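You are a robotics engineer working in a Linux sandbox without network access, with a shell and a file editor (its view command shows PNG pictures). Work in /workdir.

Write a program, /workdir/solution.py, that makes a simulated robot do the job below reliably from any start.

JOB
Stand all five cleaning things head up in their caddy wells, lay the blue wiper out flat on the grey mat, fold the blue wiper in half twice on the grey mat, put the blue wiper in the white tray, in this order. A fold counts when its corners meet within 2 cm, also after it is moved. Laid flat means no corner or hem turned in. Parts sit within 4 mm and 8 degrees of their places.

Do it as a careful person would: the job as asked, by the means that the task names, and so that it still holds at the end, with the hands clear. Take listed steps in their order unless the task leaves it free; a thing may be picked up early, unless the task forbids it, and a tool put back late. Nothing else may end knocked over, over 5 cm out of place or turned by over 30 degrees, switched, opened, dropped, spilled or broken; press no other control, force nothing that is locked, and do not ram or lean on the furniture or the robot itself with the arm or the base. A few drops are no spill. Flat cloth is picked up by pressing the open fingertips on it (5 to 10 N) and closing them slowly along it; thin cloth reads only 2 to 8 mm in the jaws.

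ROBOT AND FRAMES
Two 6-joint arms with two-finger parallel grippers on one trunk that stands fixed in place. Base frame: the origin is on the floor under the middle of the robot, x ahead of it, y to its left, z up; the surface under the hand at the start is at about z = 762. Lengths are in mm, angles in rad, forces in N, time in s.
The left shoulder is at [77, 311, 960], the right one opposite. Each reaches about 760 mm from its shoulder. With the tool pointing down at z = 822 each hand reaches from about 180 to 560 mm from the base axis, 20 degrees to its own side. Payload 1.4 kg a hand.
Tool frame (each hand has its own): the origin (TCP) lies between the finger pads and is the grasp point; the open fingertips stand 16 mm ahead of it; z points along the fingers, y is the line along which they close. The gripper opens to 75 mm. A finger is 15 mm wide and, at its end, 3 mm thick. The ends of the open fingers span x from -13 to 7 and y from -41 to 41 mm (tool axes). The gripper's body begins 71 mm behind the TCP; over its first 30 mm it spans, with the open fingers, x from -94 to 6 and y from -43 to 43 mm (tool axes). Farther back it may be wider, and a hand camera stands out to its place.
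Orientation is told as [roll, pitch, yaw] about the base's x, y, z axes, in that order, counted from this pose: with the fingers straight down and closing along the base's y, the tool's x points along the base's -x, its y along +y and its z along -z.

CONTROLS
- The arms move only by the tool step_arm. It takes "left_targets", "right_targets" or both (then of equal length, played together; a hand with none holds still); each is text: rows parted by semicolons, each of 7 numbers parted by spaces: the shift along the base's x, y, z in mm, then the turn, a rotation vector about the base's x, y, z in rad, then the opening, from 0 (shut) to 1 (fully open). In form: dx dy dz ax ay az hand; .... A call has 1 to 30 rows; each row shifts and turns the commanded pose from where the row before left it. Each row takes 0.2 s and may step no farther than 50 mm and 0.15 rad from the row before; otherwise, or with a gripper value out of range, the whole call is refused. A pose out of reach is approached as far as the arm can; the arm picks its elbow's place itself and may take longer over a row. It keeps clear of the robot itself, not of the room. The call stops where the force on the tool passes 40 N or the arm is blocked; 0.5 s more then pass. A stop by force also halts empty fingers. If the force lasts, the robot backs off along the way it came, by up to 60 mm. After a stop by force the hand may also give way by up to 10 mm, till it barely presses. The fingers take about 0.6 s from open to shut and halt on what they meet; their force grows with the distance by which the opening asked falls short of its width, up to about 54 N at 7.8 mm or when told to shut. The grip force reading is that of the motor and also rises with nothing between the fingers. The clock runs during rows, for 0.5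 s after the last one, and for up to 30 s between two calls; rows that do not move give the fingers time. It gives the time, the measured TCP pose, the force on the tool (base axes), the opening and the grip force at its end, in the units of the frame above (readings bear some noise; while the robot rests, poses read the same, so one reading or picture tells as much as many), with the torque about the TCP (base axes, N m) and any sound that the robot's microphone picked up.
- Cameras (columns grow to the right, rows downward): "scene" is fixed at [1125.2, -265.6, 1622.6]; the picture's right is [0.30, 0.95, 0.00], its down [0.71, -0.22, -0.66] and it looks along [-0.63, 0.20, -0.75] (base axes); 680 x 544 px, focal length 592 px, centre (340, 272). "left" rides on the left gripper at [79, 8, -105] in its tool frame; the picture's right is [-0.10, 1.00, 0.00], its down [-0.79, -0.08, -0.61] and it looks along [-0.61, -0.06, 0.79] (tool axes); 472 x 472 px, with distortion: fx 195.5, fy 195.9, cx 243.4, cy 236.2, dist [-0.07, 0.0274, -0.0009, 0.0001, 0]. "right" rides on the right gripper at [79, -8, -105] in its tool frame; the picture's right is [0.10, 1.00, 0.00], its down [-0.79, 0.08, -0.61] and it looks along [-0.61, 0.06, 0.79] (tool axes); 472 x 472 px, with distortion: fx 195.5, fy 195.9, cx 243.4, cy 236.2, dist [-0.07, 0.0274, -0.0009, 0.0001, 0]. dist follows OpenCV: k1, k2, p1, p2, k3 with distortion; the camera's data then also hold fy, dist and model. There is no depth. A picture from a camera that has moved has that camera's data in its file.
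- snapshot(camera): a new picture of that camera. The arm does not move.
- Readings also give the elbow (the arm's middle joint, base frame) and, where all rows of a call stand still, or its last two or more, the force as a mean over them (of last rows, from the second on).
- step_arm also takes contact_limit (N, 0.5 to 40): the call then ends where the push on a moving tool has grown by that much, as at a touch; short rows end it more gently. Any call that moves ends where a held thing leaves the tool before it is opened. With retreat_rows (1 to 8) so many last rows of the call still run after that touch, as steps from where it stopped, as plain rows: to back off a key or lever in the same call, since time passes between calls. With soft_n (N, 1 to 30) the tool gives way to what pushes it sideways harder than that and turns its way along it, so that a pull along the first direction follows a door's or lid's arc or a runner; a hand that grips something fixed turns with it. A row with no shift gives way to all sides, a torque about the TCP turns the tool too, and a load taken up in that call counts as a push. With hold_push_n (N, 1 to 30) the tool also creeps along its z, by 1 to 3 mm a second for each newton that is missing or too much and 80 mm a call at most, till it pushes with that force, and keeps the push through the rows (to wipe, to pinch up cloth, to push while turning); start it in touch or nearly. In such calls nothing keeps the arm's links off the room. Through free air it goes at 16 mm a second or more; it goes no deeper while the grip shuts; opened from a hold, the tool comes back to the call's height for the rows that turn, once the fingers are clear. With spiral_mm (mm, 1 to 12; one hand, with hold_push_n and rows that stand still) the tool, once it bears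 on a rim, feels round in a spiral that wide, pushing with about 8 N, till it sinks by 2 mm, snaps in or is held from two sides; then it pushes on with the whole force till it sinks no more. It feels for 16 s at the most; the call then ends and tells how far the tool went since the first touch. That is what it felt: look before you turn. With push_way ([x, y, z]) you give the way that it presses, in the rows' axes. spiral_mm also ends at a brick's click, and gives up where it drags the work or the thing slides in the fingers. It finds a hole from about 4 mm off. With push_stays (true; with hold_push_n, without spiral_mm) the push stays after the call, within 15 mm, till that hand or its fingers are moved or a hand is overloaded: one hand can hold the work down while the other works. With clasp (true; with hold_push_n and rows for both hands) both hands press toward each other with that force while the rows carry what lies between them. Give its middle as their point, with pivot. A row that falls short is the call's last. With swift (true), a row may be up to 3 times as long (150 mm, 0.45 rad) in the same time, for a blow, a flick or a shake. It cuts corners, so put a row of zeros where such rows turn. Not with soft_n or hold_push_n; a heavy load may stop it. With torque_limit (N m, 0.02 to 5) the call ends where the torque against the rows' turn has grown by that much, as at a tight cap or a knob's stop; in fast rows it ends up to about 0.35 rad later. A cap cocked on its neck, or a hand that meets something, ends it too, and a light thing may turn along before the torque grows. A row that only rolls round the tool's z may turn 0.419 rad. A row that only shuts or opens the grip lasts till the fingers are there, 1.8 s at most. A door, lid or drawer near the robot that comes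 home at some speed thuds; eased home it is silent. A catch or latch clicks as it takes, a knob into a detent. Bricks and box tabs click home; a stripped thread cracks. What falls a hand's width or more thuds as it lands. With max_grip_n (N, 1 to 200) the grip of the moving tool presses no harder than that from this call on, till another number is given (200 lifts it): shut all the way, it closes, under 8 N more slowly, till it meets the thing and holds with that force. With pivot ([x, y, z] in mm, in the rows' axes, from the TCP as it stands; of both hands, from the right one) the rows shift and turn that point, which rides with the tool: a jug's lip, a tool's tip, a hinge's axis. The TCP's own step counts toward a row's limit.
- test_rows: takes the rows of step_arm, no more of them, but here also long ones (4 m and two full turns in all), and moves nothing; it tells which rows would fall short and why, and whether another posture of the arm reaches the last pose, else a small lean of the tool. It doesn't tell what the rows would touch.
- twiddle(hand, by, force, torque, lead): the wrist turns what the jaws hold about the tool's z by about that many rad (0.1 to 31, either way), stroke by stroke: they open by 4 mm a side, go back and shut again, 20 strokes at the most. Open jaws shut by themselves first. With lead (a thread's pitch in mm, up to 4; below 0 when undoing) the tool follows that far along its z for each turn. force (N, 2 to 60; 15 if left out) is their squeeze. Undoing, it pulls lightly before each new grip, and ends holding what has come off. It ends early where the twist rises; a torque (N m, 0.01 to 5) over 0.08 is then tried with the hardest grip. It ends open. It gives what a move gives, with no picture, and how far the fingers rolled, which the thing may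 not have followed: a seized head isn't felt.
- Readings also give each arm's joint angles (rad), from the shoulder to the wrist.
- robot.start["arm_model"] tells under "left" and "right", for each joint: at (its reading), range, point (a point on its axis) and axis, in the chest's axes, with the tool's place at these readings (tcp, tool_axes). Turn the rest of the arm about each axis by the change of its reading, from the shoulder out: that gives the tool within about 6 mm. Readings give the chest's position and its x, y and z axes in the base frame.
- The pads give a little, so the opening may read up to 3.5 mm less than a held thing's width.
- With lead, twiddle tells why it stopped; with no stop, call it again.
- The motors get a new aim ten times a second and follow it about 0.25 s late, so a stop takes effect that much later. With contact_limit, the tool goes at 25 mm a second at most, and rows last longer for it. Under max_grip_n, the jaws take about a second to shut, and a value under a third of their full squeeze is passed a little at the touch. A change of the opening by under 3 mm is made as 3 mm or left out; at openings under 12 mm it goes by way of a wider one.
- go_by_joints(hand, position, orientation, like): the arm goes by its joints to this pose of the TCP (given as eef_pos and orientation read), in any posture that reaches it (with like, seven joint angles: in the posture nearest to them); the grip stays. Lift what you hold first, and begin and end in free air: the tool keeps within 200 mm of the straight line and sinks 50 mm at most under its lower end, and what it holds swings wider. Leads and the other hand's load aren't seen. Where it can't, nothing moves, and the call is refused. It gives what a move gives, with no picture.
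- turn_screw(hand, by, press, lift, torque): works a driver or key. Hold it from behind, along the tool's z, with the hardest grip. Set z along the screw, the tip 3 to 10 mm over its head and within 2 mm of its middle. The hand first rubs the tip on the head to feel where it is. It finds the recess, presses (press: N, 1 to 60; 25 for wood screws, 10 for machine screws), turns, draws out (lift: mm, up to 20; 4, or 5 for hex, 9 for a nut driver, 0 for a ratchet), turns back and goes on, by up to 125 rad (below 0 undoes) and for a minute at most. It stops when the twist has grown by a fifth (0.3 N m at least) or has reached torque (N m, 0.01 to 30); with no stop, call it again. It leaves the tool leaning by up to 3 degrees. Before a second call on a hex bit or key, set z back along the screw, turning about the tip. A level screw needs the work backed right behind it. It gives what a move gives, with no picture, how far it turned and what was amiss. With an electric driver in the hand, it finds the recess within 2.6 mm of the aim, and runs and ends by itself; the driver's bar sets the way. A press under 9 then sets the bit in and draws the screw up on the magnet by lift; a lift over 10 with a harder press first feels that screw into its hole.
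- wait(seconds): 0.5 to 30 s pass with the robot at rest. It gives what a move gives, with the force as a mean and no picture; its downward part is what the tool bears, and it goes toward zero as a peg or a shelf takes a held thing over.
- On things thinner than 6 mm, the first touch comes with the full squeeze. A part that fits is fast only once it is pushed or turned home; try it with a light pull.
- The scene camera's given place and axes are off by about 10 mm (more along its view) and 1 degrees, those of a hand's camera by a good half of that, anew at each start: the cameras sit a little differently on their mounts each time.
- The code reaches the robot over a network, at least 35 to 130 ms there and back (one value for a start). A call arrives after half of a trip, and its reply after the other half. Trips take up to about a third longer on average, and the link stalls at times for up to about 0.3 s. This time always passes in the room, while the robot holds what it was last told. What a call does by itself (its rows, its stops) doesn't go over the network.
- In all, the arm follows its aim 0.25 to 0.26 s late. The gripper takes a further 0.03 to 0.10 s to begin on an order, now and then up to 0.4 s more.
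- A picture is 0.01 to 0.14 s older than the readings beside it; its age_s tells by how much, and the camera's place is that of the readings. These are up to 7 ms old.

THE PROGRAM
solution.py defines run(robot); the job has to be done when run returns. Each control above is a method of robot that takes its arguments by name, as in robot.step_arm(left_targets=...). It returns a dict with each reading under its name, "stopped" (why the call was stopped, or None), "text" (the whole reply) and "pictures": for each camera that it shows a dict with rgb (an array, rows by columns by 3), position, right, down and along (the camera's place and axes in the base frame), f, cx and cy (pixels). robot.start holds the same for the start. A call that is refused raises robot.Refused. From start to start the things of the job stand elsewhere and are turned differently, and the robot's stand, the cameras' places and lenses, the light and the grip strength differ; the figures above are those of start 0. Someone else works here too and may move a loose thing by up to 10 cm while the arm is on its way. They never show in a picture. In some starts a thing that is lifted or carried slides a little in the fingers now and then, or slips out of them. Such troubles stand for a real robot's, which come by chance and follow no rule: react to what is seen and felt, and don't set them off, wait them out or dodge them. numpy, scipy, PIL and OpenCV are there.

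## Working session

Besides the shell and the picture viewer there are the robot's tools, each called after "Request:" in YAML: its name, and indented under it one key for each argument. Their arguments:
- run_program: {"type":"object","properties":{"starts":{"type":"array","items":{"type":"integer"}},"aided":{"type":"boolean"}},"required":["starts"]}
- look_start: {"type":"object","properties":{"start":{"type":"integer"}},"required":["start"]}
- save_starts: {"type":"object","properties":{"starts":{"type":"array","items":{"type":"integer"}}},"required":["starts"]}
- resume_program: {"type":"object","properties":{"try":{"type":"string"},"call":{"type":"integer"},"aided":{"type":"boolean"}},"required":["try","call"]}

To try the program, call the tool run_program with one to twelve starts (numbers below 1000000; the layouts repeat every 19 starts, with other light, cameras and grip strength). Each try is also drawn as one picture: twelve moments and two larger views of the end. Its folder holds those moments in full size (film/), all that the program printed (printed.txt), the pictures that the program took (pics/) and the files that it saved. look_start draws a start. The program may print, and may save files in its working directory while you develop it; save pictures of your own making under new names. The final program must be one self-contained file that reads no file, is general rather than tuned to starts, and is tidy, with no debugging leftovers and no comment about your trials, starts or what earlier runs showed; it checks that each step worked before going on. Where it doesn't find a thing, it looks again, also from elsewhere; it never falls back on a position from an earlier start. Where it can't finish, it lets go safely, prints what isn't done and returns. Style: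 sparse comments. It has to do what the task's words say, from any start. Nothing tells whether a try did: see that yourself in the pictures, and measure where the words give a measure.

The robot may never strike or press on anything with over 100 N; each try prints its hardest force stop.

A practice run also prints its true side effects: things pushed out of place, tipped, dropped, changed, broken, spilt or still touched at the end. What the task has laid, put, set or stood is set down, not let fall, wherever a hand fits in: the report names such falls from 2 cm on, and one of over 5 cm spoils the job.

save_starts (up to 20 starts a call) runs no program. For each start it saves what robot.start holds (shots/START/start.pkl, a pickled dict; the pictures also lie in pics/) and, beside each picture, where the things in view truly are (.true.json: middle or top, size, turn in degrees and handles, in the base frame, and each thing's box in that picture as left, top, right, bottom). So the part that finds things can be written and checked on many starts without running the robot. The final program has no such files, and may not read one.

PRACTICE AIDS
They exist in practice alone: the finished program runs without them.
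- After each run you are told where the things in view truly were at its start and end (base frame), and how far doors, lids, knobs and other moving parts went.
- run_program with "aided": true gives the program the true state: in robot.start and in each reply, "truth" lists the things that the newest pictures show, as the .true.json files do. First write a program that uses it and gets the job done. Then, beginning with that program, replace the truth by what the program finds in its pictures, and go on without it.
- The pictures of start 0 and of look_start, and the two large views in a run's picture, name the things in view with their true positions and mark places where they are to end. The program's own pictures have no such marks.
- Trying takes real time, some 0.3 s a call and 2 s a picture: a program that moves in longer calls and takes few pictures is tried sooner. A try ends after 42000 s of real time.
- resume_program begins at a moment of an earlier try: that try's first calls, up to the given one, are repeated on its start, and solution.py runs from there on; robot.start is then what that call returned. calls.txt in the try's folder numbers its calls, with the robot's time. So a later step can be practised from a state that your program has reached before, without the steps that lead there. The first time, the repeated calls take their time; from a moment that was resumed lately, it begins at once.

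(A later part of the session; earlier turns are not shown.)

View /workdir/v/a.png

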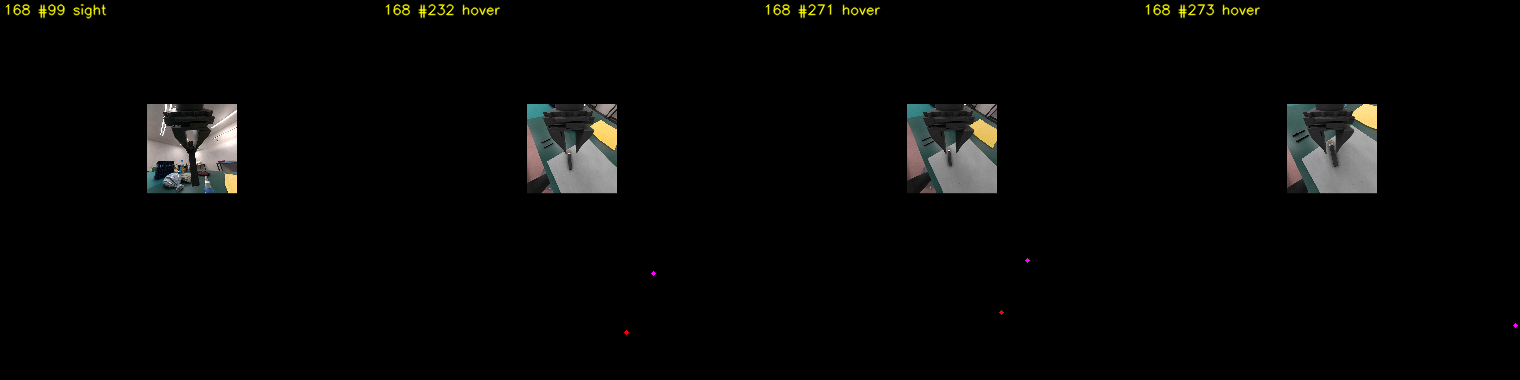

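```bash
cd /workdir && wc -l src/*.py
```

```text
   148 src/arm.py
   116 src/cam.py
   616 src/cloth.py
   106 src/debug.py
    19 src/exp_b.py
     6 src/exp_v.py
    17 src/exp_z.py
   114 src/find.py
   251 src/folds.py
    80 src/geom.py
    86 src/kin.py
    32 src/lab.py
    54 src/main.py
    38 src/models.py
   151 src/plan.py
   277 src/rig.py
   173 src/shape.py
    99 src/sheet.py
    54 src/space.py
   317 src/stow.py
  2754 total
```

```bash
cd /workdir && cat src/stow.py
```

```text
def upright_of(T):
    """The pose of a round thing with its spin taken out."""
    axis = T[:3, 2]
    across = unit(np.cross(Y, axis) if axis[2] > 0.7 else np.cross(Z, axis))
    return pose(T[:3, 3], np.c_[across, np.cross(axis, across), axis])


class Stower:
    """Finds the cleaning things and stands them in their wells with the left hand."""

    LOOKS = ((330, 480, 990, -0.9, 0.1), (300, 300, 1000, 0, 0), (330, 150, 990, 0.9, 0.1), (490, 360, 970, 0.2, 0.4))
    MORE_LOOKS = ((420, 560, 960, 0.3, 0.3), (590, 300, 950, 0, 0.7), (480, 80, 960, 0.3, 0.4), (300, 60, 980, -0.6, 0.1))

    def __init__(self, rig):
        self.rig, self.arm, self.solids = rig, rig.left, rig.solids
        self.held = self.taken = None

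    def others(self, name):
        return [body for other, body in self.solids.items() if other not in (name, "rest", "tray")]

    def locate_caddy(self, views, *more):
        """Finds the caddy, or corrects its pose and that of the things in it."""
        old, others = self.solids.get("caddy"), self.others("caddy") + list(more)
        body = old and refitted(views, old, others, 0.6)
        if not old or body.share < 0.6:
            left = FIELD[..., 1] > self.rig.mat.pose[1, 3] - 100
            boxes = likely_boxes(views, "slate", CADDY_HALF, TABLE + CADDY_TOP, np.arange(36) * np.pi / 36, left)
            boxes = [T for box in boxes for T in spun(box, FLIPS) if not old or T[:3, 0] @ old.pose[:3, 0] > 0]
            body = fitted(views, CADDY, boxes + [body.pose] if old else boxes, others, (10, 7, 4, 2, 2))
        compare(self.rig, "caddy", "caddy", body, body and old and (body.pose - old.pose)[:3, 3])  #DBG
        if not body or body.share < 0.4 or body.found < 30:
            return False
        for name in filter(self.seated, SHAPES):
            self.solids[name].pose = body.pose @ inv(old.pose) @ self.solids[name].pose
        self.solids["caddy"] = body
        return True

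    def locate(self, views, name):
        """Looks for a thing where it was last seen, and else all over these pictures."""
        shape, others, old = SHAPES[name], self.others(name), self.solids.pop(name, None)
        known = refitted(views, old or Body(shape, seat(self.solids["caddy"], name)), others, 0.4)
        bodies = [known] * int(known.share > 0.22 and known.support > 0.22)
        stowed = bodies and norm(known.pose[:3, 3] - seat(self.solids["caddy"], name)[:3, 3]) < 6
        if min(known.share, known.support) < (0.3 if stowed else 0.5):
            body = fitted(views, shape, likely_poses(views, name), others)
            bodies += [body] * bool(body and body.share > 0.38 and body.support > 0.35 and body.found > 35)
        compare(self.rig, "locate", name, max(bodies, key=merit) if bodies else known, "" if bodies else "LOST")  #DBG
        if bodies:
            self.note(name, max(bodies, key=merit))
        return bool(bodies)

    def note(self, name, body):
        if body.shape.round:
            body.pose = upright_of(body.pose)
        self.solids[name] = body
        if name == "board brush" and abs(body.pose[2, 2]) < 0.1 and abs(body.pose[2, 3] - TABLE - RAIL - 5) < 4:
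            rest = pose(level(apply(body.pose, 56 * Z)) + TABLE * Z, rot(bearing(np.cross(Z, body.pose[:3, 2])) * Z))
            self.solids.setdefault("rest", Body(REST, rest @ pose(-19 * X)))

    def survey(self):
        rig, arm, views = self.rig, self.arm, []
        STATE["tag"] = "find"  #DBG
        for looks in (self.LOOKS, self.MORE_LOOKS):
            for x, y, z, yaw, lean in looks:
                rig.travel(arm, leaned(arm, tool_pose((x, y, z), yaw, lean, yaw))[0], 1.0)
                views.append(rig.learn(arm) if len(arm.sightings) < 12 else rig.look(arm.side))
            views.append(rig.look("scene"))
            if self.locate_caddy(views) and all([self.locate(views, name) for name in SHAPES]):
                return
        if "caddy" not in self.solids:
            raise Trouble("the caddy isn't in sight")

    def seated(self, name):
        if name not in self.solids:
            return False
        off = inv(seat(self.solids["caddy"], name)) @ self.solids[name].pose
        return norm(off[:2, 3] + 45 * off[:2, 2]) < 5 and abs(off[2, 3]) < 5 and off[2, 2] > 0.98

    def confirm(self, views, name, surveyed):
        """Corrects a thing's pose by these pictures, which tell little about how far off a standing thing is."""
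        body = refitted(views, self.solids[name], self.others(name), 0.5)
        newest = fitted(views[-1:], body.shape, [body.pose], self.others(name), (3, 2))
        if body.share < 0.3 or newest.found < 0.2 * newest.due - 3 or min(body.support, newest.support) < 0.2:
            raise Trouble(f"the {name} isn't where it was seen")
        change, sight = (body.pose - surveyed)[:3, 3], unit(body.pose[:3, 3] - views[-1].eye)
        if surveyed[2, 2] > 0.7 and norm(change) < 12:
            body.pose = shifted(body.pose, (np.clip(change @ sight, -2.5, 2.5) - change @ sight) * sight)
        compare(self.rig, "confirm", name, body, "%.2f %.0f/%.0f" % (newest.support, newest.found, newest.due))  #DBG
        self.note(name, body)

    def descend(self, goal, heights, point=TIP):
        """Comes down in steps, each aimed beyond its goal by what the arm trailed in the one before; gives the last lag."""
        arm = self.arm
        lag = lambda: np.clip(apply(arm.aim, point) - apply(arm.pose, point), -12, 12)
        for height in heights:
            step = shifted(goal, height * Z)
            if not self.rig.move({arm: shifted(step, lag())}, 5) and norm(apply(arm.pose, point) - apply(step, point)) > 7:
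                raise Trouble("the left hand was stopped")
        return lag()

    def take(self, move):
        rig, arm, name, shape = self.rig, self.arm, move.name, SHAPES[move.name]
        goal = lambda: self.solids[name].pose @ move.spin @ move.grasp
        surveyed = self.solids[name].pose
        width, top = width_in(shape, move.grasp), apply(surveyed, shape.length * Z)[2]
        centres, radii = arm.balls(goal())
        near = max(top + 18 - tip_of(goal())[2], 40)
        STATE["tag"] = "hover"  #DBG
        high = TABLE + 140 - (centres[:-12, 2] - radii[:-12]).min()
        rig.travel(arm, leaned(arm, shifted(goal(), max(high, near + 20) * Z))[0], min(1.0, (width + WIDER) / 75))
        views = [rig.look(arm.side)]
        self.confirm(views, name, surveyed)
        rig.move({arm: leaned(arm, shifted(goal(), near * Z), margin=0.03)}, 20)
        views.append(rig.look(arm.side))
        self.confirm(views, name, surveyed)
        if not rig.allows({arm: [goal(), shifted(goal(), 20 * Z)]}, -3, skip=[name, "rest"]):
            raise Trouble(f"there is no room to take the {name}")
        self.descend(goal(), (near - 12, 14, 5, 0))
        log("at", arm.tip - tip_of(goal()), arm.force)  #DBG
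        rig.grip({arm: 0.0}, 3, max_grip_n=SQUEEZE[name])
        log("gap", arm.gap - width)  #DBG
        if abs(arm.gap - width + 1.5) > 4.5:
            raise Trouble(f"the fingers missed the {name}")
        # The jaws centre the thing and set it square to them.
        off = twist_between(np.eye(4), inv(arm.pose) @ goal()) * vec(1, 0, 1, 0, 1, 0)
        self.hold(self.solids.pop(name).shape, nudged(np.eye(4), off) @ inv(move.grasp))
        self.taken = arm.pose
        self.rise(70)

    def hold(self, shape, held):
        balls = filling(shape)
        self.held, self.arm.load = held, np.c_[apply(held, balls[:, :3]), balls[:, 3]]

    def check_hold(self, move):
        if self.arm.gap < 3:
            raise Trouble(f"the {move.name} has slipped out of the fingers")

    def in_hand(self, view, name):
        """Two fits of the held thing: where it was, and where it is if it fits much better slid down or swung round."""
        arm = self.arm

        def fit(slide, shift, turn, reaches):
            T, lever = arm.pose @ self.held @ pose(-slide * Z), np.kron(np.eye(2), arm.pose[:3, :3])
            lever[:3, 3:] = np.cross(arm.pose[:3, :3].T, T[:3, 3] - arm.tip).T
            body = Body(SHAPES[name], T, lever @ spread_of((shift, 0.7, shift), (0.7, turn, 0.7)) @ lever.T)
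            align([view], [body], reaches, self.others(name))
            return body

        near = fit(0, 1.2, 1.5, (5, 3, 2, 2))
        if near.share > 0.72:
            return near, near
        far = max((fit(slide, 5, 12, (24, 16, 10, 6, 3, 2)[first:]) for slide in range(0, 50, 9) for first in (0, 3)), key=lambda body: body.found)
        return near, far if far.share > 0.36 and far.found > 1.25 * near.found + 3 else near

    def sight(self, move):
        """Measures in one picture how the thing sits in the hand and where its well is."""
        view, foot = self.rig.look(self.arm.side), lambda thing: apply(inv(self.arm.pose), thing.pose[:3, 3])
        near, thing = self.in_hand(view, move.name)
        if norm(foot(thing) - foot(near)) > 8:
            # What lies behind the thing can pass for its foot, so a slide has to show from higher up as well.
            slid = foot(thing)
            self.rise(20)
            view = self.rig.look(self.arm.side)
            near, thing = self.in_hand(view, move.name)
            log("NOTE slid", (slid - foot(near)).round(), (foot(thing) - foot(near)).round())  #DBG
            thing = thing if norm(foot(thing) - slid) < 9 else near
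        compare(self.rig, "sight0", move.name, thing, apply(inv(self.arm.pose), thing.pose[:3, 3]) - self.held[:3, 3], "due %.0f" % thing.due)  #DBG
        if thing.found < 0.15 * thing.due - 3:
            raise Trouble(f"the {move.name} doesn't sit in the hand as it should")
        self.taken = None
        self.hold(thing.shape, inv(self.arm.pose) @ thing.pose)
        if move.home and not self.locate_caddy([view], thing):
            raise Trouble("the caddy isn't where it was seen")

    def goal(self, move):
        return self.solids["caddy"].pose @ move.place @ inv(self.held)

    def bring(self, move):
        """Brings the thing over its place; gives the move, planned anew if the thing or the caddy has shifted too far."""
        rig, arm = self.rig, self.arm
        # At first there is room for a thing that has slid down on the way.
        for height in (48, 25, 25, 25, 25)[int(norm(level(self.goal(move)[:3, 3] - arm.pose[:3, 3])) < 20):]:
            before = self.goal(move)
            STATE["tag"] = "sight"  #DBG
            rig.travel(arm, leaned(arm, shifted(before, (DEPTH + height) * Z), margin=0.04)[0])
            self.check_hold(move)
            self.sight(move)
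            if not rig.allows({arm: [self.goal(move), shifted(self.goal(move), (DEPTH + 15) * Z)]}, -2, skip=["caddy"]):
                move = self.replan(move.name, move.home)
            elif height == 25 and norm(twist_between(before, self.goal(move)) * vec(1, 1, 1, 100, 100, 100)) < 5:
                return move
        raise Trouble(f"the hand can't bring the {move.name} to its place")

    def replan(self, name, home):
        stands = SHAPES[name].length < 100
        for targets in [None] if home else [free_places(self.rig, name, standing) for standing in (stands, not stands)]:
            move = Ways(self.rig, name, np.eye(4)[None], targets, grasp=inv(self.held)).best()
            if np.isfinite(move.cost):
                return move
        raise Trouble(f"the hand can't bring the {name} to its place")

    def enter(self, move, attempt):
        """Dips one edge of the foot into the well, draws it against the wall and rights the thing, pressing lightly."""
        rig, arm, shape, foot = self.rig, self.arm, SHAPES[move.name], self.held[:3, 3]
        mouth = shifted(self.goal(move) @ self.held, DEPTH * Z + 1.8 * np.sqrt(attempt) * heading(2.4 * attempt))
        radius = norm(shape.sections[0][2])
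        angle = 0.8 / np.sqrt(radius)

        def tilted(way, part, ahead, up, force=np.zeros(3)):
            return arm.pushing(nudged(mouth, np.r_[ahead * way + up * Z, part * angle * np.cross(Z, way)]) @ inv(self.held), force, foot)

        def ease(way):
            path = np.array([tilted(way, 1, -3, 15), tilted(way, 1, 0, -1, 1.5 * way - 2 * Z)])
            space = min(arm.chain.margin(arm.joints_for(path)).min() * 80, rig.clearance({arm: path}, skip=["caddy"]).min(), 6)
            return space - abs(abs(way @ path[0, :3, 1]) - attempt % 3 / 2) + 2 * min(arm.joints_for(path[0])[2], 1)

        way = max((heading(bearing(mouth[:3, 0]) + k * np.pi / 4) for k in range(1, 9, 1 if shape.round else 2)), key=ease)
        while angle > 0.1 and ease(way) < 2:
            angle *= 0.8
        lag = self.descend(tilted(way, 1, -3, radius * angle), (14, 8, 5, 3), foot)
        log("rim", apply(arm.pose, foot) - apply(tilted(way, 1, -3, radius * angle + 3), foot), "way", way, "%.1f ease %.1f angle %.2f" % (way @ arm.pose[:3, 1], ease(way), angle))  #DBG
        stops = [tilted(way, 1, -3, 0, -Z), tilted(way, 1, 0, -1, 1.5 * way - 2 * Z), tilted(way, 0.3, 0, -2, way - 3 * Z), tilted(way, 0, 0, -3, -2.5 * Z)]
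        rig.move({arm: [shifted(T, lag) for T in stops]}, 6)
        log("in", apply(arm.pose, foot) - mouth[:3, 3], arm.force)  #DBG
        return apply(arm.pose, foot)[2] < mouth[2, 3] - 6

    def set_down(self, move):
        rig, arm = self.rig, self.arm
        for attempt in range(9):
            move = self.bring(move)
            goal, foot = self.goal(move), self.held[:3, 3]
            short = lambda: apply(arm.pose, foot)[2] - apply(goal, foot)[2]
            if not move.home:
                self.descend(goal, (DEPTH, 16), foot)
                place = nudged(goal @ self.held, twist_between(arm.pose, arm.aim) * vec(0, 0, 0, 1, 1, 0))
                self.descend(place @ inv(self.held), (8, 3, -1, -3), foot)
                log("stood", np.degrees(twist_between(arm.pose, goal)[3:]))  #DBG
            elif self.enter(move, attempt):
                goal = shifted(goal, level(apply(arm.pose, foot) - apply(goal, foot)) / 2)
                rig.move({arm: [goal, arm.pushing(shifted(goal, -3 * Z), -2 * Z, foot)]}, 6)
                if short() > 3:
                    log("WIGGLE", short())  #DBG
                    rocked = [nudged(goal, np.r_[-3 * Z + 4 * heading(k * np.pi / 2) * (k < 6), 0, 0, 0]) for k in range(7)]
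                    rig.move({arm: [arm.pushing(T, -4 * Z, foot) for T in rocked]}, 6)
            log("home", apply(arm.pose, foot) - apply(self.goal(move), foot), arm.force)  #DBG
            self.check_hold(move)
            if short() < min(12 + 6 * attempt, 23) or not move.home:
                return self.release(move, self.goal(move) @ self.held)
            # A foot that meets the caddy too soon has slid down, or is farther from the camera than it seemed.
            early, sight = short() - DEPTH, foot - arm.mount[:3, 3]
            if early > 7:
                self.hold(SHAPES[move.name], self.held @ pose(-early * Z))
            elif early > 2:
                self.hold(SHAPES[move.name], shifted(self.held, -0.7 * early * sight / (arm.pose[2, :3] @ sight)))
            self.rise(max(25 - early, 25))
        raise Trouble(f"the {move.name} doesn't go into its well")

    def release(self, move, place):
        rig, arm, shape = self.rig, self.arm, SHAPES[move.name]
        rig.move({arm: arm.pose}, 6)
        rig.grip({arm: min(1.0, (max(arm.gap, width_in(shape, move.grasp)) + 8) / 75)}, max_grip_n=200)
        self.note(move.name, Body(shape, place))
        self.held, arm.load = None, np.zeros((0, 4))
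        self.rise(max(apply(place, shape.length * Z)[2] + 20 - arm.tip[2], 40))

    def rise(self, height):
        start = self.arm.pose
        self.rig.play({self.arm: leaned(self.arm, between(start, shifted(start, height * Z), 6), margin=0.03)})

    def let_go(self, move):
        """Sets the thing down on the mat, or where it was taken if its hold is unknown, and draws the hand clear."""
        rig, arm = self.rig, self.arm
        if self.held is not None and arm.gap > 3:
            self.rise(35)
            with suppress(Trouble):
                return self.set_down(self.replan(move.name, False))
        if self.held is not None and arm.gap > 3:
            log("LAST RESORT", why())  #DBG
            low = np.min(apply(arm.pose, arm.load[:, :3])[:, 2] - arm.load[:, 3]) - MAT_TOP
            goals = [shifted(arm.pose, level(T[:3, 3] - arm.tip) - low * Z) for T in free_places(rig, move.name, True)[::24]]
            goals = [goal for goal in goals if rig.allows({arm: [goal, shifted(goal, 60 * Z)]})]
            for goal in goals[:1] if self.taken is None else [self.taken]:
                with suppress(Trouble):
                    rig.travel(arm, shifted(goal, 60 * Z))
                    rig.move({arm: goal}, 5, contact_limit=12)
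        if self.held is not None:
            self.release(move, arm.pose @ self.held)
        elif arm.opening < 0.1:
            self.release(move, self.solids[move.name].pose)

    def stow_all(self):
        """Gives the names of the things that aren't in their wells at the end."""
        failed, idle, unseated = [], 0, lambda: [name for name in SHAPES if not self.seated(name)]
        for left in range(18, -1, -1):
            self.survey()
            checkpoint(self.rig, "found")  #DBG
            if not unseated() or not left or idle == 2:
                break
            idle += 1
            while names := [name for name in unseated() if name in self.solids]:
                move = plan_moves(self.rig, names, failed)[0]
                log("MOVE", move.name, move.home, "cost %.1f lean %.1f h%.0f" % (move.cost, np.arctan2(-move.grasp[2, 0], -move.grasp[2, 2]), tip_of(move.grasp)[2]), 'up %.0f' % move.place[2, 2])  #DBG
                if np.isinf(move.cost):
                    break
                idle = 0
                try:
                    self.take(move)
                    self.set_down(move)
                except Trouble:
                    log("TROUBLE", sys.exception(), why()); STATE["tag"] = "trouble"; self.rig.look("left"); self.rig.look("scene")  #DBG
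                    failed.append(move)
                    self.let_go(move)
                    break
                checkpoint(self.rig, "stowed")  #DBG
                if not move.home:
                    break
        return unseated()
```

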